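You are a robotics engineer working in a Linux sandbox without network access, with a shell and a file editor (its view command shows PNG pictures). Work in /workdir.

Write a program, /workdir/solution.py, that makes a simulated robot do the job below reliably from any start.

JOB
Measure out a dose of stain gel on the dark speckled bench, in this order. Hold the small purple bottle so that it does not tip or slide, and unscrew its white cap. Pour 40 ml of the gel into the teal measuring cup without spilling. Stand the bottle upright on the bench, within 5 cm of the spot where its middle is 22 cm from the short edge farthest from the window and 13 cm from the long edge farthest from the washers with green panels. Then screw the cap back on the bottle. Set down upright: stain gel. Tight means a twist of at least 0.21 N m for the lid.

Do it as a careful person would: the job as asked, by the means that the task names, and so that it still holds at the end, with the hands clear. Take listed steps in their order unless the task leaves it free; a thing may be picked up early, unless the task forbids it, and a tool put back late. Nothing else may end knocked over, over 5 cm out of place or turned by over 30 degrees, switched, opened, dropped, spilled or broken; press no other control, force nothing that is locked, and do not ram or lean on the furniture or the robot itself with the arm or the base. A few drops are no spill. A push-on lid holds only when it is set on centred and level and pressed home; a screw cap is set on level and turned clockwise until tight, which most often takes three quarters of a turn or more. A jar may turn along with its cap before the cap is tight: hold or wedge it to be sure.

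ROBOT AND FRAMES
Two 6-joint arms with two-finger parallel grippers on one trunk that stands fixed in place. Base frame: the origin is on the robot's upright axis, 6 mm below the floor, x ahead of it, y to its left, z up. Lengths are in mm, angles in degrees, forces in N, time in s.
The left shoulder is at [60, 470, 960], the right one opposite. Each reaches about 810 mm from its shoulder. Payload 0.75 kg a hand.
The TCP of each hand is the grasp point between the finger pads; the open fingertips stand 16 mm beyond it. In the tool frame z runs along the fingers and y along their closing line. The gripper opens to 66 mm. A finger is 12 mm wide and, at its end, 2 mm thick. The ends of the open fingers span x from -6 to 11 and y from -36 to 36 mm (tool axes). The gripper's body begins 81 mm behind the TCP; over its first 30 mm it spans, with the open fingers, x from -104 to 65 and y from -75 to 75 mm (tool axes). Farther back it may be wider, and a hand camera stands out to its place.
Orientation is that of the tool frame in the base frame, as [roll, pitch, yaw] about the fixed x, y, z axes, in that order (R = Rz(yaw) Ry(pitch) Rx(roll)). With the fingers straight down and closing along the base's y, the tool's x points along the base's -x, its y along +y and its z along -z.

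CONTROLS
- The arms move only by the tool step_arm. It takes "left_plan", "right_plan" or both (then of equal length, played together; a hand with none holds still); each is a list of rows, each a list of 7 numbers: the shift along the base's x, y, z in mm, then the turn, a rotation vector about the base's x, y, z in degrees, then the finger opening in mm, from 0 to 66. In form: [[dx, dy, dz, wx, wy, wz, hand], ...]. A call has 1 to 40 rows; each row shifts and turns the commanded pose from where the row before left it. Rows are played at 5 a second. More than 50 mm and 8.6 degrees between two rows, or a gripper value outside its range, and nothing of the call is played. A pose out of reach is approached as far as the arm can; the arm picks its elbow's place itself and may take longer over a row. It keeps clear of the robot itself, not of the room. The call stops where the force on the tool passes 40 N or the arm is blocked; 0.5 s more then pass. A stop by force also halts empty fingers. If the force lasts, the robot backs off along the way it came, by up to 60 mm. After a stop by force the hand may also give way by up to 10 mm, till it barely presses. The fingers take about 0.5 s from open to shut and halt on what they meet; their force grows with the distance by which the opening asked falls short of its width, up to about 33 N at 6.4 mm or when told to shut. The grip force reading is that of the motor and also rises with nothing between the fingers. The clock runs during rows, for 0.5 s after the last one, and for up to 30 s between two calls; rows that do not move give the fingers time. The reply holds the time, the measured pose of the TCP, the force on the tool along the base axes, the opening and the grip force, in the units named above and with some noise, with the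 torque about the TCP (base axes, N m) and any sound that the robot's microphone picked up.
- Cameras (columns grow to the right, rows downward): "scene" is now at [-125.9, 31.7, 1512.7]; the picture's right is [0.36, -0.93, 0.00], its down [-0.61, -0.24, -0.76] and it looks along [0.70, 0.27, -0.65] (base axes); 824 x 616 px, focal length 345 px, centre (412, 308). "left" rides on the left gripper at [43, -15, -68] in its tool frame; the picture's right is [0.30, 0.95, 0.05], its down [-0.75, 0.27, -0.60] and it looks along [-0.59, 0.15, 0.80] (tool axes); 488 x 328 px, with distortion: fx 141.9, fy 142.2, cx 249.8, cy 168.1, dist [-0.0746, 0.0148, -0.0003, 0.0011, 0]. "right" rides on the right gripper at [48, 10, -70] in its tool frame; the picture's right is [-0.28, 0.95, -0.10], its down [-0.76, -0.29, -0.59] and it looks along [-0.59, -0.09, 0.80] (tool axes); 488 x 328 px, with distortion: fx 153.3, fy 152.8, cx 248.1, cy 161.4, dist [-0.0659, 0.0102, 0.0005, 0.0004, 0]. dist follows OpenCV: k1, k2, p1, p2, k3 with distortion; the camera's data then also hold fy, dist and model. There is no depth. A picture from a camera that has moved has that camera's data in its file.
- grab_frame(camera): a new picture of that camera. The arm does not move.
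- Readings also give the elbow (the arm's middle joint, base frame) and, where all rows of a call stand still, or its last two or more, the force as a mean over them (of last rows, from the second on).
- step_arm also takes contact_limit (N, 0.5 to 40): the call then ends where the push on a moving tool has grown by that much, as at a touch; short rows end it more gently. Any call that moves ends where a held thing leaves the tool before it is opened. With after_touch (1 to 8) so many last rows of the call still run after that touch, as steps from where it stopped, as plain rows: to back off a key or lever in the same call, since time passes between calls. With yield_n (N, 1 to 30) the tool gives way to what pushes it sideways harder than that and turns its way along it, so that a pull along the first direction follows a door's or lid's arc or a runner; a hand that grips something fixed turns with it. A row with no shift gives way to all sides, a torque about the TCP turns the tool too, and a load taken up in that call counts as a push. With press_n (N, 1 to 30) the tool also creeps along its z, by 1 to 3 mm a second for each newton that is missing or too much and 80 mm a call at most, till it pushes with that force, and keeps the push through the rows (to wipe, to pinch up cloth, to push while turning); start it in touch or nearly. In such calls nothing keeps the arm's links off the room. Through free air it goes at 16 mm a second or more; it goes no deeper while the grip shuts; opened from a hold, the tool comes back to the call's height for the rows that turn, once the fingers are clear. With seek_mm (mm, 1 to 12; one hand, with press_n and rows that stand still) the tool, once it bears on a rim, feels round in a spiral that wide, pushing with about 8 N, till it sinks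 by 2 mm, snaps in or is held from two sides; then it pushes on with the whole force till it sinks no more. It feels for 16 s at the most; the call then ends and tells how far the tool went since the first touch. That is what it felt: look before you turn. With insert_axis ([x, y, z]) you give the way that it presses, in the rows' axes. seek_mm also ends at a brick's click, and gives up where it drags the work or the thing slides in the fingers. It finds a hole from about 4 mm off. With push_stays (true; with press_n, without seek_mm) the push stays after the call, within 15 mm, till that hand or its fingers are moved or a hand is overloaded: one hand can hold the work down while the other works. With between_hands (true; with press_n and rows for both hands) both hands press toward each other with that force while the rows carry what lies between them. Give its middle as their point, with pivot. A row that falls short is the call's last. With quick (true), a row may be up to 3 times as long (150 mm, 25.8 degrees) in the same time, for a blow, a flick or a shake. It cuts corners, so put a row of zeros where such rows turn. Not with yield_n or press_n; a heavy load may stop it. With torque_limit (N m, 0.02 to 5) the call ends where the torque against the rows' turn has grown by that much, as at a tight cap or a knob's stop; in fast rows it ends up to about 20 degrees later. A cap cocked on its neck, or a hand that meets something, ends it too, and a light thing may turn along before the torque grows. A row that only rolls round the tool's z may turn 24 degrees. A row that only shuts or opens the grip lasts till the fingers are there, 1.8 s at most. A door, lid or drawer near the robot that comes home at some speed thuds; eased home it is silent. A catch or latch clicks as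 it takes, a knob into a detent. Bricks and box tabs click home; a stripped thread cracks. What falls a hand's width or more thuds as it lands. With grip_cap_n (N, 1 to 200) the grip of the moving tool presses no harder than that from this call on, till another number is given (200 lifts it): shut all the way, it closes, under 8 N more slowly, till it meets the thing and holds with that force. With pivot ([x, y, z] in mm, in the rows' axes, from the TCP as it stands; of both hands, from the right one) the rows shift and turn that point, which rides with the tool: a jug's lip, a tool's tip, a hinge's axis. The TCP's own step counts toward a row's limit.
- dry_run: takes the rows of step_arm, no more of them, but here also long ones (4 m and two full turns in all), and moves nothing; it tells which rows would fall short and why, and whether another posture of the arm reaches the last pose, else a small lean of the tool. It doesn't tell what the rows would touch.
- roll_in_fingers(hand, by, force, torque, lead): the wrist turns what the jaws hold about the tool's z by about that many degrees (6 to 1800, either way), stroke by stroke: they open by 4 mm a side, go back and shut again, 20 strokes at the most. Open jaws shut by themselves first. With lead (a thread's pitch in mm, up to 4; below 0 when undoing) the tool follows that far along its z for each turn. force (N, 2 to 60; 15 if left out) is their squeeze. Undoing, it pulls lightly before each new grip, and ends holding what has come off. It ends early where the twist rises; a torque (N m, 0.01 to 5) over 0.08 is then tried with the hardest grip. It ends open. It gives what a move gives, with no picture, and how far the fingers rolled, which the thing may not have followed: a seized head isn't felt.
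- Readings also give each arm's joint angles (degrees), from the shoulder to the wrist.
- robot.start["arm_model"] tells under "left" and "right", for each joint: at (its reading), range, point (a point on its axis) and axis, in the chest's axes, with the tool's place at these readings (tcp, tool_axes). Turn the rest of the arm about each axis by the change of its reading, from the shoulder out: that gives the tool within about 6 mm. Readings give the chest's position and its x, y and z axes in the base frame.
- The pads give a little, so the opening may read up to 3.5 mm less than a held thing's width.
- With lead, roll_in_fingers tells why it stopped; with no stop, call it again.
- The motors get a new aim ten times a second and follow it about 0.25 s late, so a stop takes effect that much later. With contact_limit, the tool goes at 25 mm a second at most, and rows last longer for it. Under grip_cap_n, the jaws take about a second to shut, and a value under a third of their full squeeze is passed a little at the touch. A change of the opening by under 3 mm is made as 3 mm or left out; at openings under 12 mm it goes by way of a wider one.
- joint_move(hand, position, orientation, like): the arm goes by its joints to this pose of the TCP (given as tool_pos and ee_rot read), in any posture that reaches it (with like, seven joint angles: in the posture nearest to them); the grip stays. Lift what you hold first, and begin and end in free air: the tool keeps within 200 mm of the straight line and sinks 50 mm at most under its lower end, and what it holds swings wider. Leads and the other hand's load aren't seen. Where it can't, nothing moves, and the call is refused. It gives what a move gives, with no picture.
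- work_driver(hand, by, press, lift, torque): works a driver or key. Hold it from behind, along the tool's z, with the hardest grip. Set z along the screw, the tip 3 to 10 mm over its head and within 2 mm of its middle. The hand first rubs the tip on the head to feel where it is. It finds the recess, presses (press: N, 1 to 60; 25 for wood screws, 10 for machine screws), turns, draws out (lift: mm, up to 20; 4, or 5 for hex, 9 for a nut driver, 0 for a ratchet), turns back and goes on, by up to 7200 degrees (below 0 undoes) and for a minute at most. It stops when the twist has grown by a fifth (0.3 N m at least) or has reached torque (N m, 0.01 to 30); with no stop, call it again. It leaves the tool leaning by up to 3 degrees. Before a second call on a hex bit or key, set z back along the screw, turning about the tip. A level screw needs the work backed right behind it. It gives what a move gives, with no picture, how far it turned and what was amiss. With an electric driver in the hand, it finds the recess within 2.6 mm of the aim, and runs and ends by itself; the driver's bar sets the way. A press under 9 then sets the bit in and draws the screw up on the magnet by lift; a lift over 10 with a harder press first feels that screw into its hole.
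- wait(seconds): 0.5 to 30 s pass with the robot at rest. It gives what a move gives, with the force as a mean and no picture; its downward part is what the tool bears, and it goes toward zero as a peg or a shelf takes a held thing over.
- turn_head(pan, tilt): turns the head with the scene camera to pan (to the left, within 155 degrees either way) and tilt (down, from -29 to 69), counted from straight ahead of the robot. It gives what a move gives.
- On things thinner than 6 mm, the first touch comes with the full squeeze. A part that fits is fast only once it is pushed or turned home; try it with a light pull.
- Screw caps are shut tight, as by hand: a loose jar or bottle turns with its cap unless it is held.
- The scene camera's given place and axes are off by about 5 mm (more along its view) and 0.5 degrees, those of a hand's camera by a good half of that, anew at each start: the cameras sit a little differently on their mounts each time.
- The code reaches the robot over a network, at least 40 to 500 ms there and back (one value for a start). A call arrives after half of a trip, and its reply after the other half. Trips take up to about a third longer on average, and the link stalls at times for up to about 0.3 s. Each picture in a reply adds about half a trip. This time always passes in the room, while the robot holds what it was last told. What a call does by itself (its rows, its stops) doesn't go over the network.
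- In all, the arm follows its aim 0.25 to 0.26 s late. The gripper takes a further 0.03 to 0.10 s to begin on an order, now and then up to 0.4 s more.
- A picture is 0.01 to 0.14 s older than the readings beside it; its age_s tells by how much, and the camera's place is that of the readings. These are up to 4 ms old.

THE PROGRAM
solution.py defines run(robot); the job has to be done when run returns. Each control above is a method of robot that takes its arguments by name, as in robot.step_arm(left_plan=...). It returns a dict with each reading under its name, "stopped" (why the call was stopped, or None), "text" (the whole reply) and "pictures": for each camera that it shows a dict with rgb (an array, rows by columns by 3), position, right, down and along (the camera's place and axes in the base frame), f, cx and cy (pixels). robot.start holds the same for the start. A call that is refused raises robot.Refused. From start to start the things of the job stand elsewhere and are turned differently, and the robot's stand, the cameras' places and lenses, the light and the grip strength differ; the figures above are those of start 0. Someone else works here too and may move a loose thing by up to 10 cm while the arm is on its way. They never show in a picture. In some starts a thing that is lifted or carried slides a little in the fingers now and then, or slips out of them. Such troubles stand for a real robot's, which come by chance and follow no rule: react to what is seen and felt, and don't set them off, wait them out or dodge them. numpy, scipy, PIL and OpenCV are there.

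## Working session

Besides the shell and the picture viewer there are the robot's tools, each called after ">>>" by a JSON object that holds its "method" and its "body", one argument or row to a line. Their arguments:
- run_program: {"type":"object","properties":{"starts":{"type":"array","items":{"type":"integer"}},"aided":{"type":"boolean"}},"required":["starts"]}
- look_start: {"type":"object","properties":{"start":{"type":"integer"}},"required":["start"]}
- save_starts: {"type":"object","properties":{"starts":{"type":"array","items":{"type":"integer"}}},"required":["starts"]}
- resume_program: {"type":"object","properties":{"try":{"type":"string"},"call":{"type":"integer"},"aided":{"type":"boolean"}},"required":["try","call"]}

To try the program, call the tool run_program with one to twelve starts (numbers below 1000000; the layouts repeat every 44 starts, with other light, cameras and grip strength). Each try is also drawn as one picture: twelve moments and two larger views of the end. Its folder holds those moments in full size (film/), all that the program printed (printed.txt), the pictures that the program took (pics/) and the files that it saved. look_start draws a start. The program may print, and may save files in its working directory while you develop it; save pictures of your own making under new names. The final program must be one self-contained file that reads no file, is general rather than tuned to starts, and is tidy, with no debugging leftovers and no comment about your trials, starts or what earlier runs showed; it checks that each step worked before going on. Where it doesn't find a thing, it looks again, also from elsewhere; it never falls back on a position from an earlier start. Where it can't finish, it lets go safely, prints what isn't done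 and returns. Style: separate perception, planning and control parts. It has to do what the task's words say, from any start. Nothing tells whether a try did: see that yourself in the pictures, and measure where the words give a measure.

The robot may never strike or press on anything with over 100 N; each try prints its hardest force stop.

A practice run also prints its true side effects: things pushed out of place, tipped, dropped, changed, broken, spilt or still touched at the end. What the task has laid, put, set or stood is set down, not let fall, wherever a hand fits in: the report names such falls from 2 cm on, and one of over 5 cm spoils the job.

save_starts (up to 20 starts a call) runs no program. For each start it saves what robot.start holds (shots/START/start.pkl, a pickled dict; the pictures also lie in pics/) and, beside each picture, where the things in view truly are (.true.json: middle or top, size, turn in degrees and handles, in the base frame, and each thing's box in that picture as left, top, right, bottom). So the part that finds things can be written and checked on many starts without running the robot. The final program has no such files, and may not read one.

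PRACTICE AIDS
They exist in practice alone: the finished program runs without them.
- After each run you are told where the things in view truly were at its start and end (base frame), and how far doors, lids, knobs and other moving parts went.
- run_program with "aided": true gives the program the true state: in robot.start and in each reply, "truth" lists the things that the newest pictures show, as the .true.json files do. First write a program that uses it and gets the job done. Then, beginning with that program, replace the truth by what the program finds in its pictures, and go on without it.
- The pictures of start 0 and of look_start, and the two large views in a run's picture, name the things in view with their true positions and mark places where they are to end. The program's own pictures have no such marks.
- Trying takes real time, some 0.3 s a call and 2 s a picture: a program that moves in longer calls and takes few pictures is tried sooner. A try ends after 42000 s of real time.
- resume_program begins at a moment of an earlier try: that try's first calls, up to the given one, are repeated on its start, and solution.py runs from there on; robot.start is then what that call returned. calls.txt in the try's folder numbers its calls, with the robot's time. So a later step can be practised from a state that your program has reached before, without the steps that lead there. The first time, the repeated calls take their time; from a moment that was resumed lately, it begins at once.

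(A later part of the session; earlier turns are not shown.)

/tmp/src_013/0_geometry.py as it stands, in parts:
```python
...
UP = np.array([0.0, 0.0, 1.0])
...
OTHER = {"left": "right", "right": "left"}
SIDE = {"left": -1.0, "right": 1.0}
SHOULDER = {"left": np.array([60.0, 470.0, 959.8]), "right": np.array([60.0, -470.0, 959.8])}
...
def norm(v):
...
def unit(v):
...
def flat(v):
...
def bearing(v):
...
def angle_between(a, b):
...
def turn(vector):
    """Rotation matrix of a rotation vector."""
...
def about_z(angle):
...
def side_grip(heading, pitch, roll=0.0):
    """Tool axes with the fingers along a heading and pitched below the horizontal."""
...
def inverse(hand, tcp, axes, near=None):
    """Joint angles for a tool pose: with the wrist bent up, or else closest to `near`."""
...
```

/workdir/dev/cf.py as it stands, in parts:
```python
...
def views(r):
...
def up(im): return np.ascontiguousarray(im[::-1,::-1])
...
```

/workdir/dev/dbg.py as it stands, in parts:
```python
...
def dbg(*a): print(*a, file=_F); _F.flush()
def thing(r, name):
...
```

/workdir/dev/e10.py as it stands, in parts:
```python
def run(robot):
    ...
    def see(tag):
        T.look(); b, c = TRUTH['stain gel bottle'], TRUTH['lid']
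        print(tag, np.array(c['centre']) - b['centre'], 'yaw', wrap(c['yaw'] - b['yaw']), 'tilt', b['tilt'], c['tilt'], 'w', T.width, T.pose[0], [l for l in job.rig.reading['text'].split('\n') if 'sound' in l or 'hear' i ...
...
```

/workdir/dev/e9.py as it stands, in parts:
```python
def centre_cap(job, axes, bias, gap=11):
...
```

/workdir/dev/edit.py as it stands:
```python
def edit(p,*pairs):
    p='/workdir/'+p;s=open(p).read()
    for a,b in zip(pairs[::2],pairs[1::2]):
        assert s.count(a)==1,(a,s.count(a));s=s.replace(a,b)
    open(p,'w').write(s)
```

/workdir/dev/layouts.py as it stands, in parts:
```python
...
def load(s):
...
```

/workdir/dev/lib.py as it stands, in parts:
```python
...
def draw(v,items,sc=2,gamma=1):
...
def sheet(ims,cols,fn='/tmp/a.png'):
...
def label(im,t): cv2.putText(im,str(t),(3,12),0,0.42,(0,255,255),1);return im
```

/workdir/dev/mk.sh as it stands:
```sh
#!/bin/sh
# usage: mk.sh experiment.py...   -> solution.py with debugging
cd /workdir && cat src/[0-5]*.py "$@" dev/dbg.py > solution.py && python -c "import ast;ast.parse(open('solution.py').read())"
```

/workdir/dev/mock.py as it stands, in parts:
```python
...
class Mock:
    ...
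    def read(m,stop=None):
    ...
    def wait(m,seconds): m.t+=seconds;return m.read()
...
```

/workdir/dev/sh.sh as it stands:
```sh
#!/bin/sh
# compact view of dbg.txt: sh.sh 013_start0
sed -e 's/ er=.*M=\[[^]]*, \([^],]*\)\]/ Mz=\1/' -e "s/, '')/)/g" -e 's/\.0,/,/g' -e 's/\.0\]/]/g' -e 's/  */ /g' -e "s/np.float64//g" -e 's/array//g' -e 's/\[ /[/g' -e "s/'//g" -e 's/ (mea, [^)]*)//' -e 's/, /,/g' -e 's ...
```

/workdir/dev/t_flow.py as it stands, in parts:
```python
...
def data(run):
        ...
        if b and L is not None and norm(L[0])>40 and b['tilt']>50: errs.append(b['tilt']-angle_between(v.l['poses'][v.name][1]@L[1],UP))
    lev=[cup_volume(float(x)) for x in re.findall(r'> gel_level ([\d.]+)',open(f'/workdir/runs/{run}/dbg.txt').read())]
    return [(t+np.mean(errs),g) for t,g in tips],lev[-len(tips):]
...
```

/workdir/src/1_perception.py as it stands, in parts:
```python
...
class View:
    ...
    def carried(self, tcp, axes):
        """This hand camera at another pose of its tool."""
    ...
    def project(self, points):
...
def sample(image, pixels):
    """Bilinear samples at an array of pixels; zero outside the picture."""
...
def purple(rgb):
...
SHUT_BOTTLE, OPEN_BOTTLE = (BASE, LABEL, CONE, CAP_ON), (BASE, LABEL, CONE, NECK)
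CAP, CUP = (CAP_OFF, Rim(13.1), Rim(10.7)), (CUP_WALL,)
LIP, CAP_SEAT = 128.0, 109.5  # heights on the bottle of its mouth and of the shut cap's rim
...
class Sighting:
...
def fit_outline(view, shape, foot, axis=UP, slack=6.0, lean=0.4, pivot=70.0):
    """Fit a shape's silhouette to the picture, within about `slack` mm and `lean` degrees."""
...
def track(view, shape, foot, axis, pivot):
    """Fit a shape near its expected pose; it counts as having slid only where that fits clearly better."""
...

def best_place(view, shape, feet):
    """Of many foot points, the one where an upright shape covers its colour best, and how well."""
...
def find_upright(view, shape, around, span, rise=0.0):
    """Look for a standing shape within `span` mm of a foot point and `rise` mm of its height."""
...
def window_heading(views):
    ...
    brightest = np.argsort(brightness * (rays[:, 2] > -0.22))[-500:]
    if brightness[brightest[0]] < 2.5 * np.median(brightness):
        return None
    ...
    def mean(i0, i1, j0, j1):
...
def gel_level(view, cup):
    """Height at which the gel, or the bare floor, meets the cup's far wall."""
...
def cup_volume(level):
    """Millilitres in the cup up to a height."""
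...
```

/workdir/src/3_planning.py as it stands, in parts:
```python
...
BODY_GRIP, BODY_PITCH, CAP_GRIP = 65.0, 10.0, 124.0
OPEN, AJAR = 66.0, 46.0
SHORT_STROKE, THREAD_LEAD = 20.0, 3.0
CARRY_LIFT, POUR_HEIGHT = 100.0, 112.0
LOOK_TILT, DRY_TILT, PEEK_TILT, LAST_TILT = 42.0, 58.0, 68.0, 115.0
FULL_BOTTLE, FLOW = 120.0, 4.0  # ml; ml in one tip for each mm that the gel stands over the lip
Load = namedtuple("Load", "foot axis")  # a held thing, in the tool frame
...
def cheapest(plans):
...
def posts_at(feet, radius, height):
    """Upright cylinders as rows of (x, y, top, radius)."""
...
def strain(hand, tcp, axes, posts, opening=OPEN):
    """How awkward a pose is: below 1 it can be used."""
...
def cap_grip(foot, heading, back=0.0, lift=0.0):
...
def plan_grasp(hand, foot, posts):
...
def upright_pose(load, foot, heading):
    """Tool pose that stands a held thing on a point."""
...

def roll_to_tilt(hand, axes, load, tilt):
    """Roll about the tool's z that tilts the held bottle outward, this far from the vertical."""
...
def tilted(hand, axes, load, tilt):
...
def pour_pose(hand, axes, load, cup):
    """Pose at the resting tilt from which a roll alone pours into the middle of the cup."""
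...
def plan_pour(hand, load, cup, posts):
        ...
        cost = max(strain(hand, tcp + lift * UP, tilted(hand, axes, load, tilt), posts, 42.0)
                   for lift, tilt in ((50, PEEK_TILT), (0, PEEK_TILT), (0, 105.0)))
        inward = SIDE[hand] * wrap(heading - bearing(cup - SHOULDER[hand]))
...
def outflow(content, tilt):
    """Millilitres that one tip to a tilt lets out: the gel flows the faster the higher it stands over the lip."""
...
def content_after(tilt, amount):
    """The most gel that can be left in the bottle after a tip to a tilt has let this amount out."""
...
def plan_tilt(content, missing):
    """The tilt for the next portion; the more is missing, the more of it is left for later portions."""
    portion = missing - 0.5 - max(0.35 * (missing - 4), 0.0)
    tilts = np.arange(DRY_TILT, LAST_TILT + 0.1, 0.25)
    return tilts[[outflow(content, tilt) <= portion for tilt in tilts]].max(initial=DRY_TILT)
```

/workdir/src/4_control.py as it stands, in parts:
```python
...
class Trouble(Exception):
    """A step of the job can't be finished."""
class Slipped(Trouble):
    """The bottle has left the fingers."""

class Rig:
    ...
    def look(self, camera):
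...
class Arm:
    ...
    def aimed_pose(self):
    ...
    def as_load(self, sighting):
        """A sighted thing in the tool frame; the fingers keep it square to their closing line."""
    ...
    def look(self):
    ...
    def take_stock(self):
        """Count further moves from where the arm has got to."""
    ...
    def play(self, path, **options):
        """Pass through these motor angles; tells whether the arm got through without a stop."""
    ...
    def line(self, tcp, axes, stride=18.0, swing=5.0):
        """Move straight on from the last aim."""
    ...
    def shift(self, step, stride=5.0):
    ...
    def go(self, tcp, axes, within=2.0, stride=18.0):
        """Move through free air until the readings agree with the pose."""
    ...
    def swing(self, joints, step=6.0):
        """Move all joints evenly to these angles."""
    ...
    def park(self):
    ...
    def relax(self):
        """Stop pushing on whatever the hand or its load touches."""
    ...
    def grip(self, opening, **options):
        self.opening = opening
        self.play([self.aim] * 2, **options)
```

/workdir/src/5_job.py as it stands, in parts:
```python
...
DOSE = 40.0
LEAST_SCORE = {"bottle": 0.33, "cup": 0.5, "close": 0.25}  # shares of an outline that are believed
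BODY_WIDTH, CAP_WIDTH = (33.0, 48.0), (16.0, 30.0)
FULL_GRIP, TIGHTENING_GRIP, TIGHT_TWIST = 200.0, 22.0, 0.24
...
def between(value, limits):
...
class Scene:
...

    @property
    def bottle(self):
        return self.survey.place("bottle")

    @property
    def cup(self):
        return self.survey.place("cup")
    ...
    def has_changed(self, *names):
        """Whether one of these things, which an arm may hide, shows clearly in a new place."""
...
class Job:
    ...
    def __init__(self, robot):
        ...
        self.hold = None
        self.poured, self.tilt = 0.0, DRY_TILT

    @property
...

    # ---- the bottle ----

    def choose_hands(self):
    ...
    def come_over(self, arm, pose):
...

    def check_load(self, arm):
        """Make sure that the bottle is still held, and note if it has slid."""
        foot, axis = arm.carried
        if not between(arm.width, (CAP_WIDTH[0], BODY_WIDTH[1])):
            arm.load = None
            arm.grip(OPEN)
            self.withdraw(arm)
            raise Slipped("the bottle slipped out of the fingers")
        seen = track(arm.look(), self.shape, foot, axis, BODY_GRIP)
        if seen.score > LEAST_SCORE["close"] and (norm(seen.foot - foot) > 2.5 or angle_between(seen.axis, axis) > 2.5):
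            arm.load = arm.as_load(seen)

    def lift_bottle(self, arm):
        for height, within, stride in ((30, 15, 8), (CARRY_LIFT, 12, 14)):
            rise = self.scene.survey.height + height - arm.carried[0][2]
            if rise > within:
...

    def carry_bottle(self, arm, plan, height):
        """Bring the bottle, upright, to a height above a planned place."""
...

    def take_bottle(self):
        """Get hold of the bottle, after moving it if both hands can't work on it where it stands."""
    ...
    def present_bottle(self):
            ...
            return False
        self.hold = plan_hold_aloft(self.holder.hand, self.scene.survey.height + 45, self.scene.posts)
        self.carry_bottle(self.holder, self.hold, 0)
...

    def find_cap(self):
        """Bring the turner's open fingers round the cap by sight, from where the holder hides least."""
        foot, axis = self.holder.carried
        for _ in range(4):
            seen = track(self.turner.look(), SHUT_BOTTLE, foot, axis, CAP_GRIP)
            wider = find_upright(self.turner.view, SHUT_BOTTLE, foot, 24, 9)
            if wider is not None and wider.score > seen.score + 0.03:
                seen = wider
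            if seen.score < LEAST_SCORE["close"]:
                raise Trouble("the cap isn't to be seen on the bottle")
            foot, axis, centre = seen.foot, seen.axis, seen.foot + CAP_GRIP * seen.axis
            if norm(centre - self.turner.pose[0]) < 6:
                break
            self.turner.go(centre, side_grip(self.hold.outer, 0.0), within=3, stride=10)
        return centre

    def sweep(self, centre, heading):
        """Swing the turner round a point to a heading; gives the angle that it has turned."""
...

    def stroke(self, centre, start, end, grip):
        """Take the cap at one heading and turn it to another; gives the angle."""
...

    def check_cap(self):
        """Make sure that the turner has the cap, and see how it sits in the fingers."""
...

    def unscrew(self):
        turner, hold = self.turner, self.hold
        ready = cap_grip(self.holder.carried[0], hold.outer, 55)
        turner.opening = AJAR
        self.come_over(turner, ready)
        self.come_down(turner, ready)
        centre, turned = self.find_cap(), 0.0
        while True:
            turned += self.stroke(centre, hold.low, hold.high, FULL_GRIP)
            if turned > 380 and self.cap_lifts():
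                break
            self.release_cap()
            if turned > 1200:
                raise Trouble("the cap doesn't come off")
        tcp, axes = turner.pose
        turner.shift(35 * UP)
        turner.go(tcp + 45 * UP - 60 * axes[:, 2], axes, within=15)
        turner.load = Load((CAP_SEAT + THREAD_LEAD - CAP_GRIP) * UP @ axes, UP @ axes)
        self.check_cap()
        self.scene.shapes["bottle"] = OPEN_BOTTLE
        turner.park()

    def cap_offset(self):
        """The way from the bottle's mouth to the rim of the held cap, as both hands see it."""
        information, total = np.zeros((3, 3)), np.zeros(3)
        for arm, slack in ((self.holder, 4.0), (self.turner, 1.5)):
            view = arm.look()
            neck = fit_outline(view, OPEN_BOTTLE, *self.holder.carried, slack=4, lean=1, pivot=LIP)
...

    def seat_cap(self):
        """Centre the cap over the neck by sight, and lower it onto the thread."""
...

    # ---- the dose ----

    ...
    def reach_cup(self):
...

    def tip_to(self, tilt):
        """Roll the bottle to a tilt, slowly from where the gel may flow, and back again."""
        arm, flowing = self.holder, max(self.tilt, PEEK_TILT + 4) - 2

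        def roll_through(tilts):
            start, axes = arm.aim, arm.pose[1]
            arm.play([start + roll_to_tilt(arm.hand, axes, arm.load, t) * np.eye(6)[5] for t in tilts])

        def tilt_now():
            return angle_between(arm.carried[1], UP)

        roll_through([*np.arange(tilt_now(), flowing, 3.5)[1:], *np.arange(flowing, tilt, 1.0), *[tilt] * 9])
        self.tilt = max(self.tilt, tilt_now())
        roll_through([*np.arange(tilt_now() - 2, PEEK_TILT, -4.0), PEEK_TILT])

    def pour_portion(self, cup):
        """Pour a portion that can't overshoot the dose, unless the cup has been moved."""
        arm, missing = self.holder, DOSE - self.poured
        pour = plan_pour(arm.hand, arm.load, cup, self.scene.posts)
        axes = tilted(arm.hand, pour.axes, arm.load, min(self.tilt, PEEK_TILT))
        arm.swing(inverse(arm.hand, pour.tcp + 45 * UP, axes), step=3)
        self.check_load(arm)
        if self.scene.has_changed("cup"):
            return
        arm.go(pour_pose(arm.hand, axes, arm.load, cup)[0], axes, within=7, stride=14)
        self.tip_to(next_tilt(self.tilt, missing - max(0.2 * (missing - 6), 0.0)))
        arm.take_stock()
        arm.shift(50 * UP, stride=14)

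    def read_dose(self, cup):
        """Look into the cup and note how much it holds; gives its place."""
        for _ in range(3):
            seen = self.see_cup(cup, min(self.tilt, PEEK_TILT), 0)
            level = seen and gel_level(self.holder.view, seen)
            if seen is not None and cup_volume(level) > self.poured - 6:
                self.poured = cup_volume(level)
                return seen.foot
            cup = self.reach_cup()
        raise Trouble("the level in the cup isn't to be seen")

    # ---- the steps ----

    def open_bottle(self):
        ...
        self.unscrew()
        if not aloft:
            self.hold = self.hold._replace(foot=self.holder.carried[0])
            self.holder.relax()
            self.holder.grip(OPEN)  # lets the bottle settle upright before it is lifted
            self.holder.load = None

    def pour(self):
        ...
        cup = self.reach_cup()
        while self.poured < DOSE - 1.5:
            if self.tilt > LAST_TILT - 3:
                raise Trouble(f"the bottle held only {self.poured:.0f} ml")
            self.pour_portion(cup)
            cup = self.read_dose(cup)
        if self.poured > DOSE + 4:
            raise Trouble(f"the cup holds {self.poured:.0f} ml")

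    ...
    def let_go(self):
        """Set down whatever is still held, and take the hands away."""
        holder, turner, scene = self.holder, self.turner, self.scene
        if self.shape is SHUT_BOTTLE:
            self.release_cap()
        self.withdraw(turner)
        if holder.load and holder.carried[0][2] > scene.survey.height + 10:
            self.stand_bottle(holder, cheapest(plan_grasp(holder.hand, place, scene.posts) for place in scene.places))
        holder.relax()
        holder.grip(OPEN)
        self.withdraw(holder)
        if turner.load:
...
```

```bash
cd /workdir/dev && python - <<'E'
from edit import edit
p='/workdir/src/5_job.py';s=open(p).read()
def swap(a,b,new):
    global s
    i=s.index(a);j=s.index(b,i);s=s[:i]+new+s[j:]
swap('    def check_load','    def lift_bottle','''    def check_load(self, arm):
        """Note how the bottle sits in the fingers; unless they have it by its body, give it up."""
        foot, axis = arm.carried
        seen = track_held(arm.look(), self.shape, foot, axis, BODY_GRIP)
        if seen.score > LEAST_SCORE["close"] and (norm(seen.foot - foot) > 2.5 or angle_between(seen.axis, axis) > 2.5):
            arm.load = arm.as_load(seen)
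        if between(arm.width, BODY_WIDTH) and norm(arm.load.foot) < BODY_GRIP + 16:
            return
        if arm.width > CAP_WIDTH[0]:
            self.put_aside(arm)
        arm.release(OPEN)
        self.withdraw(arm)
        raise Slipped("the bottle slipped in the fingers")

''')
swap('    def carry_bottle','    def take_bottle','''    def swing_bottle(self, arm, plan):
        above = flat(plan.foot) + (self.scene.survey.height + CARRY_LIFT) * UP
        arm.swing(inverse(arm.hand, *upright_pose(arm.load, above, plan.heading)), step=4)

    def carry_bottle(self, arm, plan, height):
        """Bring the bottle, upright, to a height above a planned place."""
        self.lift_bottle(arm)
        self.swing_bottle(arm, plan)
        self.check_load(arm)
        arm.go(*upright_pose(arm.load, plan.foot + height * UP, plan.heading), within=6, stride=14)
        self.check_load(arm)

    def lower_bottle(self, arm, place):
        """Lower the bottle until the bench bears it, and open the fingers; gives its foot."""
        bench = self.scene.survey.height
        if arm.carried[0][2] > bench + 14:
            arm.go(*upright_pose(arm.load, flat(place) + (bench + 12) * UP, arm.heading), within=5, stride=8)
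        heights = [arm.carried[0][2] - bench]
        for _ in range(10):
            arm.shift(-4 * UP, stride=2.1)
            heights.append(arm.carried[0][2] - bench)
            if len(heights) > 2 and heights[-1] < 6 and heights[-3] - heights[-1] < 3:
                break
        foot = arm.carried[0]
        arm.release(OPEN)
        return foot

    def put_aside(self, arm):
        """Set the bottle down where it was just lifted, or else on a free part of the bench."""
        scene, place = self.scene, arm.carried[0]
        if place[2] > scene.survey.height + 40:
            plan = cheapest(plan_grasp(arm.hand, foot, scene.posts) for foot in scene.places)
            self.swing_bottle(arm, plan)
            place = plan.foot
        self.lower_bottle(arm, place)

    def stand_bottle(self, arm, plan):
        """Stand the bottle on a planned place; gives its foot."""
        self.carry_bottle(arm, plan, 30)
        seen = self.see_bottle(arm, self.lower_bottle(arm, plan.foot))
        if seen is None:
            self.withdraw(arm)
            raise Slipped("the bottle doesn't stand where it was set down")
        return seen.foot

''')
swap('    def find_cap','    def sweep','''    def find_cap(self):
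        """Bring the turner's open fingers round the cap by sight; gives the way from the holder to the cap."""
        foot, axis = self.holder.carried
        for _ in range(4):
            seen = track(self.turner.look(), SHUT_BOTTLE, foot, axis, CAP_GRIP)
            wider = find_upright(self.turner.view, SHUT_BOTTLE, foot, 24, 9)
            if wider is not None and wider.score > seen.score + 0.03:
                seen = wider
            if seen.score < LEAST_SCORE["close"] or not wears_cap(self.turner.view, seen):
                raise Trouble("the cap isn't to be seen on the bottle")
            foot, axis, centre = seen.foot, seen.axis, seen.foot + CAP_GRIP * seen.axis
            if norm(centre - self.turner.pose[0]) < 6:
                break
            self.turner.go(centre, side_grip(self.hold.outer, 0.0), within=3, stride=10)
        return centre - self.holder.pose[0]

''')
swap('    def stroke','    def check_cap','''    def stroke(self, to_cap, start, end, grip):
        """Take the cap at one heading and turn it to another; gives the angle."""
        turner, centre = self.turner, self.holder.pose[0] + to_cap
        self.sweep(centre, start)
        if norm(turner.pose[0] - centre) > 2:
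            turner.go(centre, side_grip(start, 0.0))
        turner.grip(0.0, grip_cap_n=grip)
        if not between(turner.width, CAP_WIDTH) or not between(self.holder.width, BODY_WIDTH):
            raise Trouble("the fingers missed the cap or lost the bottle")
        return self.sweep(flat(centre) + (turner.pose[0][2] + THREAD_LEAD * (end - start) / 360) * UP, end)

    def cap_lifts(self):
        """Pull lightly on the cap, and tell whether it leaves the bottle behind."""
        before = self.hand_gap
        self.turner.take_stock()
        for _ in range(3):
            self.turner.shift(11 * UP, stride=4)
            if self.hand_gap - before > 7:
                self.turner.shift(35 * UP)
                return True
        self.turner.shift(-33 * UP, stride=8)
        return False

''')
swap('    def unscrew','    def cap_offset','''    def unscrew(self):
        """Turn the cap stroke by stroke until it lifts off."""
        turner, hold = self.turner, self.hold
        ready = cap_grip(self.holder.carried[0], hold.outer, 55)
        turner.opening = AJAR
        self.come_over(turner, ready)
        to_cap, turned = None, 0.0
        while True:
            if to_cap is None:
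                self.come_down(turner, ready)
                to_cap = self.find_cap()
            turned += self.stroke(to_cap, hold.low, hold.high, FULL_GRIP)
            if turned > 240 and self.cap_lifts():
                if between(turner.width, CAP_WIDTH):
                    break
                to_cap = None
            turner.release(AJAR)
            if turned > 1200:
                raise Trouble("the cap doesn't come off")
        tcp, axes = turner.pose
        turner.go(tcp + 10 * UP - 60 * axes[:, 2], axes, within=15)
        turner.load = Load((CAP_SEAT + THREAD_LEAD - CAP_GRIP) * UP @ axes, UP @ axes)
        self.scene.shapes["bottle"] = OPEN_BOTTLE
        self.check_cap()
        turner.park()

''')
swap('    def seat_cap','    # ---- the dose','''    def centre_cap(self, heading):
        """Bring the cap over the neck by sight; gives what is left of its offset, and the level tool axes."""
        turner = self.turner
        foot, axis = self.holder.carried
        tcp, axes = upright_pose(turner.load, foot + (LIP + 22) * axis, heading)
        turner.go(tcp, axes, within=4, stride=8)
        offset = self.cap_offset()
        for _ in range(6):
            if norm((offset - 11 * UP) @ about_z(heading) / [1.3, 2.5, 10.0]) < 1:
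                break
            turner.take_stock()
            turner.line(turner.pose[0] - offset + 11 * UP, axes, stride=4)
            offset = self.cap_offset()
        return offset, axes

    def seat_cap(self):
        """Set the cap on the neck, and make sure that it has sunk to the thread."""
        turner, heading = self.turner, min(self.hold.outer + SHORT_STROKE, self.hold.high)
        ready = cap_grip(self.holder.carried[0], heading, 50, 45)
        self.come_over(turner, ready)
        self.come_down(turner, ready)
        for _ in range(6):
            self.check_cap()
            offset, axes = self.centre_cap(heading)
            mouth, touching = turner.aimed_pose[0] + axes @ turner.load.foot - offset, self.hand_gap - offset[2]
            for pose in hooking_poses(turner.hand, turner.load, axes, mouth, offset[2]):
                turner.line(*pose, stride=1.5, swing=2)
            if self.hand_gap < touching - 9:
                self.scene.shapes["bottle"] = SHUT_BOTTLE
                return
            turner.shift(55 * UP)
        raise Trouble("the cap doesn't go onto the neck")

    def tighten(self):
        """Turn the cap until it resists twice running; the light grip slips before the thread can strip."""
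        turner, hold = self.turner, self.hold
        turner.relax()
        turned = self.sweep(turner.pose[0] - 3 * UP, hold.low)
        turner.release(AJAR)
        self.sweep(turner.pose[0], hold.outer)
        to_cap, twists, firm = self.find_cap(), [], 0
        while firm < 2:
            if turned > 900:
                raise Trouble("the cap doesn't feel tight")
            start = min(hold.low + 30, hold.high) if firm else hold.high
            turned += self.stroke(to_cap, start, hold.low, TIGHTENING_GRIP if turned < 600 else FULL_GRIP)
            twists.append(turner.twist)
            firm = firm + 1 if twists[-1] - np.median(twists[:3]) > TIGHT_TWIST and turned > 240 else 0
            turner.release(AJAR)

''')
swap('    def tip_to','    # ---- the steps','''    def tip_to(self, tilt):
        """Roll the bottle to a tilt, the last of the way slowly, hold it there a moment and roll it back."""
        arm = self.holder

        def roll_through(tilts):
            start, axes = arm.aim, arm.pose[1]
            arm.play([start + roll_to_tilt(arm.hand, axes, arm.load, t) * np.eye(6)[5] for t in tilts])

        def tilt_now():
            return angle_between(arm.carried[1], UP)

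        roll_through([*np.arange(tilt_now(), tilt - 5, 3.0)[1:], *np.arange(tilt - 5, tilt - 0.5), *[tilt] * 9])
        self.tilt, self.unread = tilt_now(), True
        roll_through([*np.arange(self.tilt - 2, PEEK_TILT, -4.0), min(self.tilt - 8, PEEK_TILT)])

    def pour_portion(self, cup):
        """Pour a portion that stays short of the dose, unless the cup has been moved; tells whether it did."""
        arm = self.holder
        pour = plan_pour(arm.hand, arm.load, cup, self.scene.posts)
        axes = tilted(arm.hand, pour.axes, arm.load, min(self.tilt, PEEK_TILT))
        arm.swing(inverse(arm.hand, pour.tcp + 45 * UP, axes), step=3)
        self.check_load(arm)
        if self.scene.has_changed("cup"):
            return False
        arm.go(pour_pose(arm.hand, axes, arm.load, cup)[0], axes, within=7, stride=14)
        self.tip_to(plan_tilt(self.content, DOSE - self.poured))
        arm.take_stock()
        arm.shift(50 * UP, stride=14)
        return True

    def read_dose(self, cup):
        """Look into the cup and note how much it holds; gives its place."""
        for _ in range(3):
            seen = self.see_cup(cup, PEEK_TILT, 0)
            amount = seen and cup_volume(gel_level(self.holder.view, seen)) - self.poured
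            if seen is not None and amount > -6:
                self.poured, self.unread = self.poured + amount, False
                self.content = content_after(self.tilt, max(amount, 0.0))
                return seen.foot
            cup = self.reach_cup()
        raise Trouble("the level in the cup isn't to be seen")

''')
open(p,'w').write(s)
edit('src/5_job.py','''        self.poured, self.tilt = 0.0, DRY_TILT
''','''        self.poured, self.content = 0.0, FULL_BOTTLE
        self.tilt, self.unread = DRY_TILT, False  # the last tip, and whether its portion is still to be measured
''','''    # ---- the bottle ----
''','''    @property
    def hand_gap(self):
        return self.turner.pose[0][2] - self.holder.pose[0][2]

    # ---- the bottle ----
''','min(self.tilt - 8, PEEK_TILT)])','PEEK_TILT])',
'''        if not aloft:
            self.hold = self.hold._replace(foot=self.holder.carried[0])
            self.holder.relax()
            self.holder.grip(OPEN)  # lets the bottle settle upright before it is lifted
            self.holder.load = None
''','''        if not aloft:  # let the bottle settle upright before it is lifted
            self.hold = self.hold._replace(foot=self.lower_bottle(self.holder, self.holder.carried[0]))
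''','''        while self.poured < DOSE - 1.5:
            if self.tilt > LAST_TILT - 3:
                raise Trouble(f"the bottle held only {self.poured:.0f} ml")
            self.pour_portion(cup)
            cup = self.read_dose(cup)
        if self.poured > DOSE + 4:
''','''        for _ in range(14):
            cup = self.read_dose(cup) if self.unread or self.pour_portion(cup) else self.reach_cup()
            if self.poured > DOSE - 1.5:
                break
        if abs(self.poured - DOSE) > 4:
''','''        holder, turner, scene = self.holder, self.turner, self.scene
        if self.shape is SHUT_BOTTLE:
            self.release_cap()
        self.withdraw(turner)
        if holder.load and holder.carried[0][2] > scene.survey.height + 10:
            self.stand_bottle(holder, cheapest(plan_grasp(holder.hand, place, scene.posts) for place in scene.places))
        holder.relax()
        holder.grip(OPEN)
''','''        holder, turner = self.holder, self.turner
        if not turner.load:
            turner.release(AJAR)
        self.withdraw(turner)
        if holder.load:
            self.put_aside(holder)
''','''        self.release_cap()
        turner.go(tcp + 150''','''        turner.release(AJAR)
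        turner.go(tcp + 150''','self.scene.survey.height + 45, self.scene.posts)','self.scene.survey.height + 60, self.scene.posts)',
'''        if place[2] > scene.survey.height + 40:''','''        if place[2] > scene.survey.height + 20:''')
edit('src/4_control.py','''        self.play([self.aim] * 2, **options)
''','''        self.play([self.aim] * 2, **options)

    def release(self, opening):
        self.relax()
        self.grip(opening)
        self.load = None
''','"""The bottle has left the fingers."""','"""The fingers have lost their hold on the bottle, which has to be taken anew."""')
edit('src/3_planning.py','42.0, 58.0, 68.0, 115.0','42.0, 58.0, 68.0, 105.0','(0, PEEK_TILT), (0, 105.0)','(0, PEEK_TILT), (0, LAST_TILT)',
'''    tilts = np.arange(DRY_TILT, LAST_TILT + 0.1, 0.25)
    return tilts[[outflow(content, tilt) <= portion for tilt in tilts]].max(initial=DRY_TILT)''','''    tilts = np.arange(PEEK_TILT + 5, LAST_TILT, 0.25)
    return tilts[[outflow(max(content, missing + 3), tilt) <= portion for tilt in tilts]].max(initial=tilts[0])''',
'''def roll_to_tilt(''','''def hooking_poses(hand, load, axes, mouth, height):
    """Tool poses that lean the cap, hook its low side over the neck, which centres it, and level it."""
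    low = SIDE[hand] * unit(np.cross(axes[:, 2], UP))
    for aside, rise, lean in ((4, height, 14), (4, -5, 14), (-10, -9, 14), (-10, -13, 0), (0, -20, 0), (0, -28, 0)):
        leaning = turn(lean * np.cross(UP, low)) @ axes
        yield mouth + aside * low + rise * UP - leaning @ load.foot, leaning


def roll_to_tilt(''')
edit('src/1_perception.py','''def best_place(''','''def track_held(view, shape, foot, axis, pivot):
    """Track a held bottle, which may also have slid a long way down."""
    near = track(view, shape, foot, axis, pivot)
    far = max((fit_outline(view, shape, foot - drop * axis, axis, 5.0, 2.0, pivot) for drop in (14, 26, 38, 50)),
              key=lambda fit: fit.score)
    return far if far.score > near.score + 0.1 else near


def wears_cap(view, bottle):
    """Whether something hides the bottle's purple neck."""
    neck = bottle.foot + np.outer(np.arange(CAP_SEAT + 6, LIP), bottle.axis)
    return purple(sample(view.smooth, view.project(neck + 10 * unit(flat(view.origin - bottle.foot))))).mean() < 0.6


def best_place(''')
E
cat > t_held.py <<'E'
from cf import *
import re
for run in sys.argv[1:]:
    V=views(run);T=open(f'/workdir/runs/{run}/dbg.txt').read();o=[];w=[]
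    for n,v in V.items():
        if v.name=='scene': continue
        b,c=thing(v.l['r'],'stain gel bottle'),thing(v.l['r'],'lid');L=v.l['loads'][v.name]
        on=bool(b and c and norm(np.subtract(b['centre'],c['centre']))<66)
        if L is not None and norm(L[0])>40:
            tcp,ax=v.l['poses'][v.name];foot,axis=tcp+ax@L[0],ax@L[1];sh=SHUT_BOTTLE if on else OPEN_BOTTLE
            near=track(v,sh,foot,axis,65);far=max((fit_outline(v,sh,foot-d*axis,axis,5.,2.,65) for d in (14,26,38,50)),key=lambda f:f.score)
            o.append((far.score-near.score if (foot-far.foot)@axis>8 else -1,n,near.score,(foot-far.foot)@axis))
        L=v.l['loads'][OTHER[v.name]]
        if v.l['loads'][v.name] is None and L is not None and norm(L[0])>40:
            tcp,ax=v.l['poses'][OTHER[v.name]];s=track(v,SHUT_BOTTLE,tcp+ax@L[0],ax@L[1],124)
            neck=s.foot+np.outer(np.arange(CAP_SEAT+6,LIP),s.axis);w.append(f"{n}:{int(on)}/{s.score:.2f}/{purple(sample(v.smooth,v.project(neck+10*unit(flat(v.origin-s.foot))))).mean():.2f}")
    print(run,'minnear %.2f'%min(x[2] for x in o),[f'#{n} {d:.2f} near {s:.2f} drop {z:.0f}' for d,n,s,z in sorted(o)[-2:]],*w,flush=True)
E
nproc; for s in 0 2 4 13 23 30 39 41 11; do python t_held.py 014_start$s & done; wait
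```

```text
2
014_start30 minnear 0.31 ['#401 -0.02 near 0.31 drop 24', '#405 -0.02 near 0.38 drop 21'] 63:1/0.62/0.00 68:1/0.47/0.00
014_start11 minnear 0.25 ['#61 -0.19 near 0.50 drop 15', '#228 -0.01 near 0.26 drop 9'] 72:1/0.15/0.00 74:1/0.14/0.05
014_start4 minnear 0.09 ['#137 0.33 near 0.14 drop 49', '#117 0.34 near 0.10 drop 47'] 63:1/0.77/0.00 66:1/0.59/0.00
014_start0 minnear 0.34 ['#127 -0.03 near 0.34 drop 21', '#143 -0.03 near 0.38 drop 14'] 62:1/0.59/0.00 68:1/0.48/0.00 195:1/0.40/0.00 200:1/0.32/0.00
014_start2 minnear 0.34 ['#198 -0.03 near 0.34 drop 29', '#225 -0.03 near 0.36 drop 11'] 100:1/0.66/0.00 103:1/0.42/0.00 238:1/0.28/0.00
014_start13 minnear 0.42 ['#47 -0.11 near 0.43 drop 23', '#45 -0.08 near 0.42 drop 20'] 98:1/0.64/0.00 103:1/0.47/0.00 263:1/0.41/0.00
014_start39 minnear 0.34 ['#224 -0.07 near 0.40 drop 21', '#171 -0.07 near 0.38 drop 22'] 70:1/0.59/0.00 73:1/0.35/0.00 203:0/0.33/1.00 206:0/0.31/1.00
014_start23 minnear 0.33 ['#173 -0.02 near 0.34 drop 25', '#236 0.00 near 0.33 drop 27'] 64:1/0.60/0.00 67:1/0.48/0.00 274:0/0.29/0.71 277:0/0.25/0.20 280:0/0.35/1.00 283:0/0.25/1.00
014_start41 minnear 0.36 ['#314 -0.05 near 0.36 drop 23', '#312 -0.04 near 0.38 drop 11'] 96:1/0.62/0.00 101:1/0.45/0.00 343:1/0.35/0.00 346:1/0.45/0.00
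```

```bash
cd /workdir; sh dev/sh.sh 014_start23 | sed -n '/#269 /,$p' | grep -E "look|stroke|^ #(2[6-9][0-9]) step2 l" | sed -e 's/ q=.*//' -e 's/ e=\[[^]]*\]//' | cut -c1-100 | paste - - | head -14; cd dev; python - <<'E'
from cf import *
V=views('014_start4')
for n in (113,114,115,116,117):
    if n in V and V[n].name!='scene' and V[n].l['loads'][V[n].name]:
        v=V[n];L=v.l['loads'][v.name];tcp,ax=v.l['poses'][v.name];foot,axis=tcp+ax@L[0],ax@L[1];s=track_held(v,OPEN_BOTTLE,foot,axis,65);print(n,s.foot-foot,s.score,track(v,OPEN_BOTTLE,foot,axis,65).score)
V=views('014_start41');W=views('014_start23')
ns=[n for n in V if 172<n<340 and V[n].name!='scene' and V[n].l['loads'][V[n].name] and norm(V[n].l['loads'][V[n].name][0])<40]
sheet([label(up(draw(v,[],.8,.7))[:,40:350].copy(),n) for n,v in ((ns[0],V[ns[0]]),(277,W[277]),(283,W[283]))],3)
E
```

```text
 #272 step2 l p=[459.8 -2.2 1052.5] Mz=0.04 w=46.4	 #274 look left (sta,[464,0,978],-95,1) (lid,[462,-2,1048],-61,22)
 #275 step2 l p=[460.7 -0.3 1037.3] Mz=0.33 w=46.4	 #277 look left (sta,[464,0,978],-95,1) (lid,[462,-2,1048],-61,22)
 #280 look left (sta,[464,0,978],-95,1) (lid,[462,-2,1049],-61,22)	 #281 step2 l p=[461.1 -4.8 1046.9] Mz=-0.4 w=46.4
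 #283 look left (sta,[464,0,978],-95,1) (lid,[462,-2,1049],-61,22)	 #284 step2 l p=[464.2 -20.2 1052.4] Mz=-0.34 w=46.4
 #288 step2 l p=[466.7 -16.8 1054 ] Mz=-0.19 w=25.7	> stroke 66.01 
 #291 step2 l p=[451.6 -27.4 1056.6] Mz=-0.27 w=46.0	 #298 step2 l p=[463.3 -17.1 1051.9] Mz=-0.25 w=20.9
> stroke 65.31 	> stroke 65.21 
> stroke 65.31 	> stroke 65.53 
> stroke 66.02 	> stroke 65.83 
> stroke 65.92 	> stroke 29.97 
 #346 look right (sta,[465,-1,1036],-97,11) (lid,[465,-12,1092],146,11)	 #348 look right (sta,[446,-282,1053],-135,1) (lid,[445,-282,1109],107,1)
 #351 look right (sta,[447,-279,975],-135,0) (lid,[447,-279,1032],107,0)	 #360 look right (sta,[449,-278,945],-136,0) (lid,[449,-278,1002],107,0)
 #370 look scene (sta,[449,-278,945],-136,0) (lid,[449,-278,1002],107,0)	
115 [  0.6  -1.1 -26.6] 0.3814738411339213 0.18181907770201997
117 [ -3.1   1.  -46.7] 0.444850888818306 0.10005588228600285
```

View /tmp/a.png

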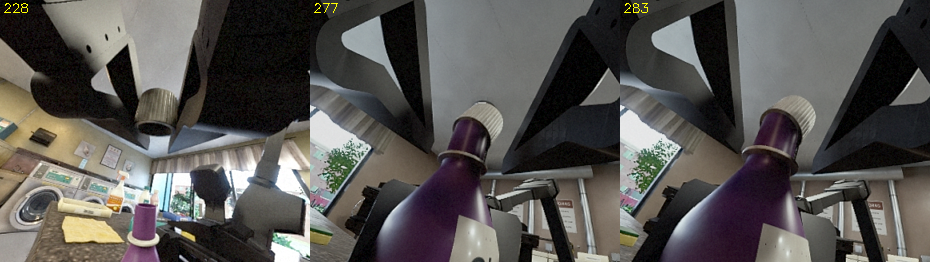

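```bash
cd /workdir/dev && python - <<'E'
from edit import edit
edit('src/5_job.py','''        turner.release(AJAR)
        self.sweep(turner.pose[0], hold.outer)
        to_cap, twists, firm = self.find_cap(), [], 0
''','''        rim, axis = turner.carried
        to_cap, twists, firm = rim + (CAP_GRIP - CAP_SEAT - 2) * axis - self.holder.pose[0], [], 0
        turner.release(AJAR)
''')
E
cat > e11.py <<'E'

_check = Job.check_result
def _dump(job):
    try: _check(job)
    finally:
        A = job.holder; C = job.scene.cup; B = job.scene.bottle; b0 = bearing(C - SHOULDER[A.hand]); posts = posts_at(B, 25, 135)
        h = min(b0 + np.arange(-40, 41, 5), key=lambda h: max(strain(A.hand, C + 58 * UP - k * about_z(h)[:, 0], side_grip(h, 16), posts) for k in (0, 40)))
        R = side_grip(h, 16); f = unit(flat(R[:, 2])); ready = (C + 66 * UP - 65 * f, R); A.opening = OPEN
        job.come_over(A, ready); job.come_down(A, ready); s = find_upright(A.look(), CUP, C, 18, 6); C = s.foot if s else C
        A.go(C + 58 * UP - 40 * f, R); A.go(C + 54 * UP, R, stride=6); A.grip(0, grip_cap_n=200); A.take_stock(); A.shift(70 * UP, stride=10)
        A.play([A.aim + SIDE[A.hand] * r * np.eye(6)[5] for r in list(range(7, 141, 7)) + [140] * 20]); job.rig.robot.wait(seconds=5)
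Job.check_result = _dump
E
sed -n 1,200p mock.py | cut -c1-200 | head -70
```

```text
import os;os.environ['OMP_NUM_THREADS']=os.environ['OPENBLAS_NUM_THREADS']='1'
from lib import *
import lib,traceback,copy
from t_plan import world
cv2.setNumThreads(1)
class Refused(Exception): pass
class Mock:
    Refused=Refused
    def __init__(m,s):
        m.rng=r=np.random.default_rng(s);m.start=st=pickle.load(open(f'/workdir/shots/{s%44}/start.pkl','rb'))
        T,B,m.cup,m.room,m.corner=world(s%44);m.z=B[2];m.tub=(np.r_[T['pod tub']['centre'][:2],m.z] if 'pod tub' in T else m.corner+m.room@[335,400,0])
        m.bot=(B,UP);m.mz=0;m.cap=None;m.ang=0.;m.fill=r.uniform(48,80);m.ml=m.spill=0;m.t=0;m.n=0;m.pics=0;m.head=list(st['head pan, tilt']);m.hit={};m.notes=[]
        m.q={h:read_joints(st,h) for h in HANDS};m.cq=dict(m.q);m.cmd={h:forward(h,m.q[h]) for h in HANDS};m.w={h:66. for h in HANDS};m.held={h:None for h in HANDS}
        m.off={h:r.normal(size=6)*[.7,.5,.5,2,1.2,3] for h in HANDS};m.V={c:View(c,st['pictures'][c],st) for c in ('scene',)+HANDS};m.err={c:r.normal(size=6)*([3,3,5,.3,.3,.3] if c=='scene' else [1.3,
        m.rays={c:(v.rays(np.stack(np.meshgrid(np.arange(v.rgb.shape[1]),np.arange(v.rgb.shape[0])),-1).reshape(-1,2))@v.axes).astype(np.float32) for c,v in m.V.items()}
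        m.tex=cv2.GaussianBlur(r.normal(size=(900,400)),(0,0),.9);m.tex=np.clip(45+110*m.tex,15,140);m.mover=r.random()<.3
    def true(m,h): return forward(h,m.q[h]+m.off[h])
    def read(m,stop=None):
        m.n+=1;d={'t':m.t,'stopped':stop,'text':'','head pan, tilt':m.head}
        for h in HANDS:
            p,R=forward(h,m.q[h]);s=SIDE[h]
            d.update({h+'_tool_pos':p.round(1),h+'_ee_rot':Rotation.from_matrix(R).as_euler('xyz',degrees=True).round(1),h+'_grip_width':m.w[h],h+'_moment':[0,0,m.mz],h+'_joint angles':np.insert(m.q[h
        return d
    def wait(m,seconds): m.t+=seconds;return m.read()
    def turn_head(m,pan,tilt): m.head=[pan,tilt];m.t+=1.2;return m.read()
    def settle(m,h,cq):
        m.cq[h]=cq;c=cq+droop(cq)*1.15;m.q[h]=np.clip(m.q[h],c-1.15*PLAY,c+1.15*PLAY)
    def joint_move(m,hand,position,orientation,like):
        s=SIDE[hand];m.cmd[hand]=(np.array(position),Rotation.from_euler('xyz',orientation,degrees=True).as_matrix());m.t+=1.5
        m.settle(hand,inverse(hand,*m.cmd[hand],np.delete(like,2)*[s,1,1,s,1,s]));return m.read()
    def capat(m): return m.cap or (m.bot[0]+(109.5+min(m.ang,380)/120)*m.bot[1],m.bot[1])
    def raise_(m,h,dz):
        p,R=m.true(h);m.q[h]=inverse(h,p+dz*UP,R,m.q[h]+m.off[h])-m.off[h]
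    def note(m,k,v):
        if v<m.hit.get(k,(0,))[0]: m.hit[k]=(round(v),m.n)
    def row(m,h,row,torque_limit):
        assert norm(np.array(row[:3]))<=50 and norm(np.array(row[3:6]))<=8.6
        m.t+=.2;p,R=m.cmd[h];m.cmd[h]=p,R=p+row[:3],turn(row[3:6])@R;cq=inverse(h,p,R,m.cq[h]);R0=m.true(h)[1]
        m.note('span'+h[0],601-norm(wrist_offset(h,p,R)));m.note('lim'+h[0],min(173-abs(cq[3]),173-abs(cq[5]),69-cq[1],cq[4]+104));m.note('jump'+h[0],40-np.abs(cq-m.cq[h]).max())
        if cq[4]*m.cq[h][4]<0: m.note('flip'+h[0],-1)
        m.settle(h,cq);p,R=m.true(h);stop=None
        if row[6]>m.w[h]+1 or (m.held[h] is None and row[6]>5):
            if m.held[h] and m.held[h][0]=='bot':
                m.note('drop',m.z+2-m.bot[0][2]);m.bot=(flat(m.bot[0])+m.z*UP,UP)
            if m.held[h] and m.held[h][0]=='cap' and m.cap: m.note('capdrop',-1)
            m.held[h]=None;m.w[h]=row[6];m.mz=0
        elif m.held[h] is None:
            d=(flat(m.bot[0]-p))@R;z=p[2]-m.bot[0][2];m.w[h]=0
            if norm(d)<12 and z<135:
                m.note('offc'+h[0],5-norm(d));k='bot' if z<90 else 'cap';m.w[h]=41 if k=='bot' else 24
                if k=='bot': m.bot=(m.bot[0]-d[1]*R[:,1],UP)
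                o=m.bot if k=='bot' else m.capat();m.held[h]=(k,((o[0]-p)@R)*[1,k=='bot',1],o[1]@R)
        elif m.held[h][0]=='bot':
            _,f,a=m.held[h];dz=m.z-(p+R@f)[2]
            if dz>0: m.raise_(h,dz);p,R=m.true(h)
            m.bot=(p+R@f,R@a);t=angle_between(m.bot[1],UP)
            if m.cap and t>40:
                out=max(m.fill-retained_volume(t),0);m.fill-=out
                if norm(flat(m.bot[0]+128*m.bot[1]-m.cup))<20: m.ml+=out
                else: m.spill+=out
        else:
            _,f,a=m.held[h];c=p+R@f;lip=m.bot[0]+128*m.bot[1]
            if m.cap is None:
                m.ang=min(m.ang+turn_vector(R@R0.T)[2],381)
                if m.ang<0:
                    m.ang=0;m.mz=.35
                    if torque_limit: stop='torque'
                dz=m.capat()[0][2]-c[2]
                if m.ang<380 or dz>0: m.raise_(h,dz)
                elif dz<-1: m.cap=(c,R@a);m.inside=True
```

```bash
cd /workdir/dev && sed -n 71,82p mock.py | cut -c1-220; sed -i 's/out=max(m.fill-retained_volume(t),0)/out=outflow(m.fill,t)*.09/' mock.py; (python mock.py 0 11 & python mock.py 13 23; wait) 2>&1 | cut -c1-260
```

```text
            else:
                if c[2]>lip[2]: m.inside=False
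                elif not m.inside and norm(flat(c-lip))<23:
                    m.inside=norm(flat(c-lip))<1.8
                    if not m.inside: m.raise_(h,lip[2]-c[2]);c[2]=lip[2];m.note('missneck',-norm(flat(c-lip)))
                m.cap=None if m.inside and c[2]<lip[2]-15 else (c,R@a)
        p,R=m.true(h);S=hand_spheres(h,m.w[h]);o=OTHER[h];po,Ro=m.true(o);So=hand_spheres(o,m.w[o])
        if m.held[h] is None or m.held[h][0]=='cap':
            if m.bot[1][2]>.98 and p[2]>m.bot[0][2]: m.note('bottle'+h[0],clearance(S,p,R,np.vstack([posts_at(m.bot[0],22,80),posts_at(m.bot[0],11,128)]))+8)
        m.note('bench'+h[0],((p+S[:,:3]@R.T)[:,2]-S[:,3]).min()-m.z)
        if m.held[h] and m.held[h][0]=='bot': S=np.vstack([S,bottle_spheres(Load(*m.held[h][1:]))])
        m.note('cup'+h[0],clearance(S,p,R,posts_at(m.cup,31,75))-3);m.note('tub'+h[0],clearance(S,p,R,posts_at(m.tub+np.outer([-26,26],m.room[:,0]),62,45)))
13 t20 n17 p5 ml0.0 sp0 goal6 ang0  Not done: unscrewing the cap (the window isn't to be seen). Not done: pouring 40 ml (the bottle isn't open). Not done: standing the bottle on its spot (the bottle wasn't found). Not done: screwing the cap on (the cap wasn't 
0 t21 n17 p5 ml0.0 sp0 goal67 ang0  Not done: unscrewing the cap (the window isn't to be seen). Not done: pouring 40 ml (the bottle isn't open). Not done: standing the bottle on its spot (the bottle wasn't found). Not done: screwing the cap on (the cap wasn't 
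23 t20 n17 p5 ml0.0 sp0 goal123 ang0  Not done: unscrewing the cap (the window isn't to be seen). Not done: pouring 40 ml (the bottle isn't open). Not done: standing the bottle on its spot (the bottle wasn't found). Not done: screwing the cap on (the cap wasn'
11 t20 n17 p5 ml0.0 sp0 goal140 ang0  moved Not done: unscrewing the cap (the window isn't to be seen). Not done: pouring 40 ml (the bottle isn't open). Not done: standing the bottle on its spot (the bottle wasn't found). Not done: screwing the cap on (the cap
```

```bash
cd /workdir/dev && sed -i 's/< 2.5 \* np.median(brightness)/< 1.8 * np.median(brightness)/' ../src/1_perception.py; (python mock.py 0 11 & python mock.py 13 23; wait) 2>&1 | cut -c1-260
```

```text
0 t464 n269 p59 ml38.5 sp0 goal21 ang0 {'missneck': (-4, 184), 'bottlel': (-1, 185)} The cup holds about 39 ml. 26s
13 t511 n342 p70 ml39.6 sp0 goal33 ang0 {'missneck': (-4, 216), 'bottlel': (-1, 217)} The cup holds about 40 ml. 30s
11 t469 n276 p73 ml40.7 sp0 goal26 ang0 {'missneck': (-3, 204), 'bottlel': (0, 207)} moved The cup holds about 41 ml. 32s
23 t468 n299 p69 ml38.7 sp0 goal19 ang0 {'missneck': (-4, 227), 'bottlel': (-1, 228)} The cup holds about 39 ml. 30s
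```

```bash
cd /workdir && sh dev/mk.sh dev/e11.py
```

```text
(no output)
```

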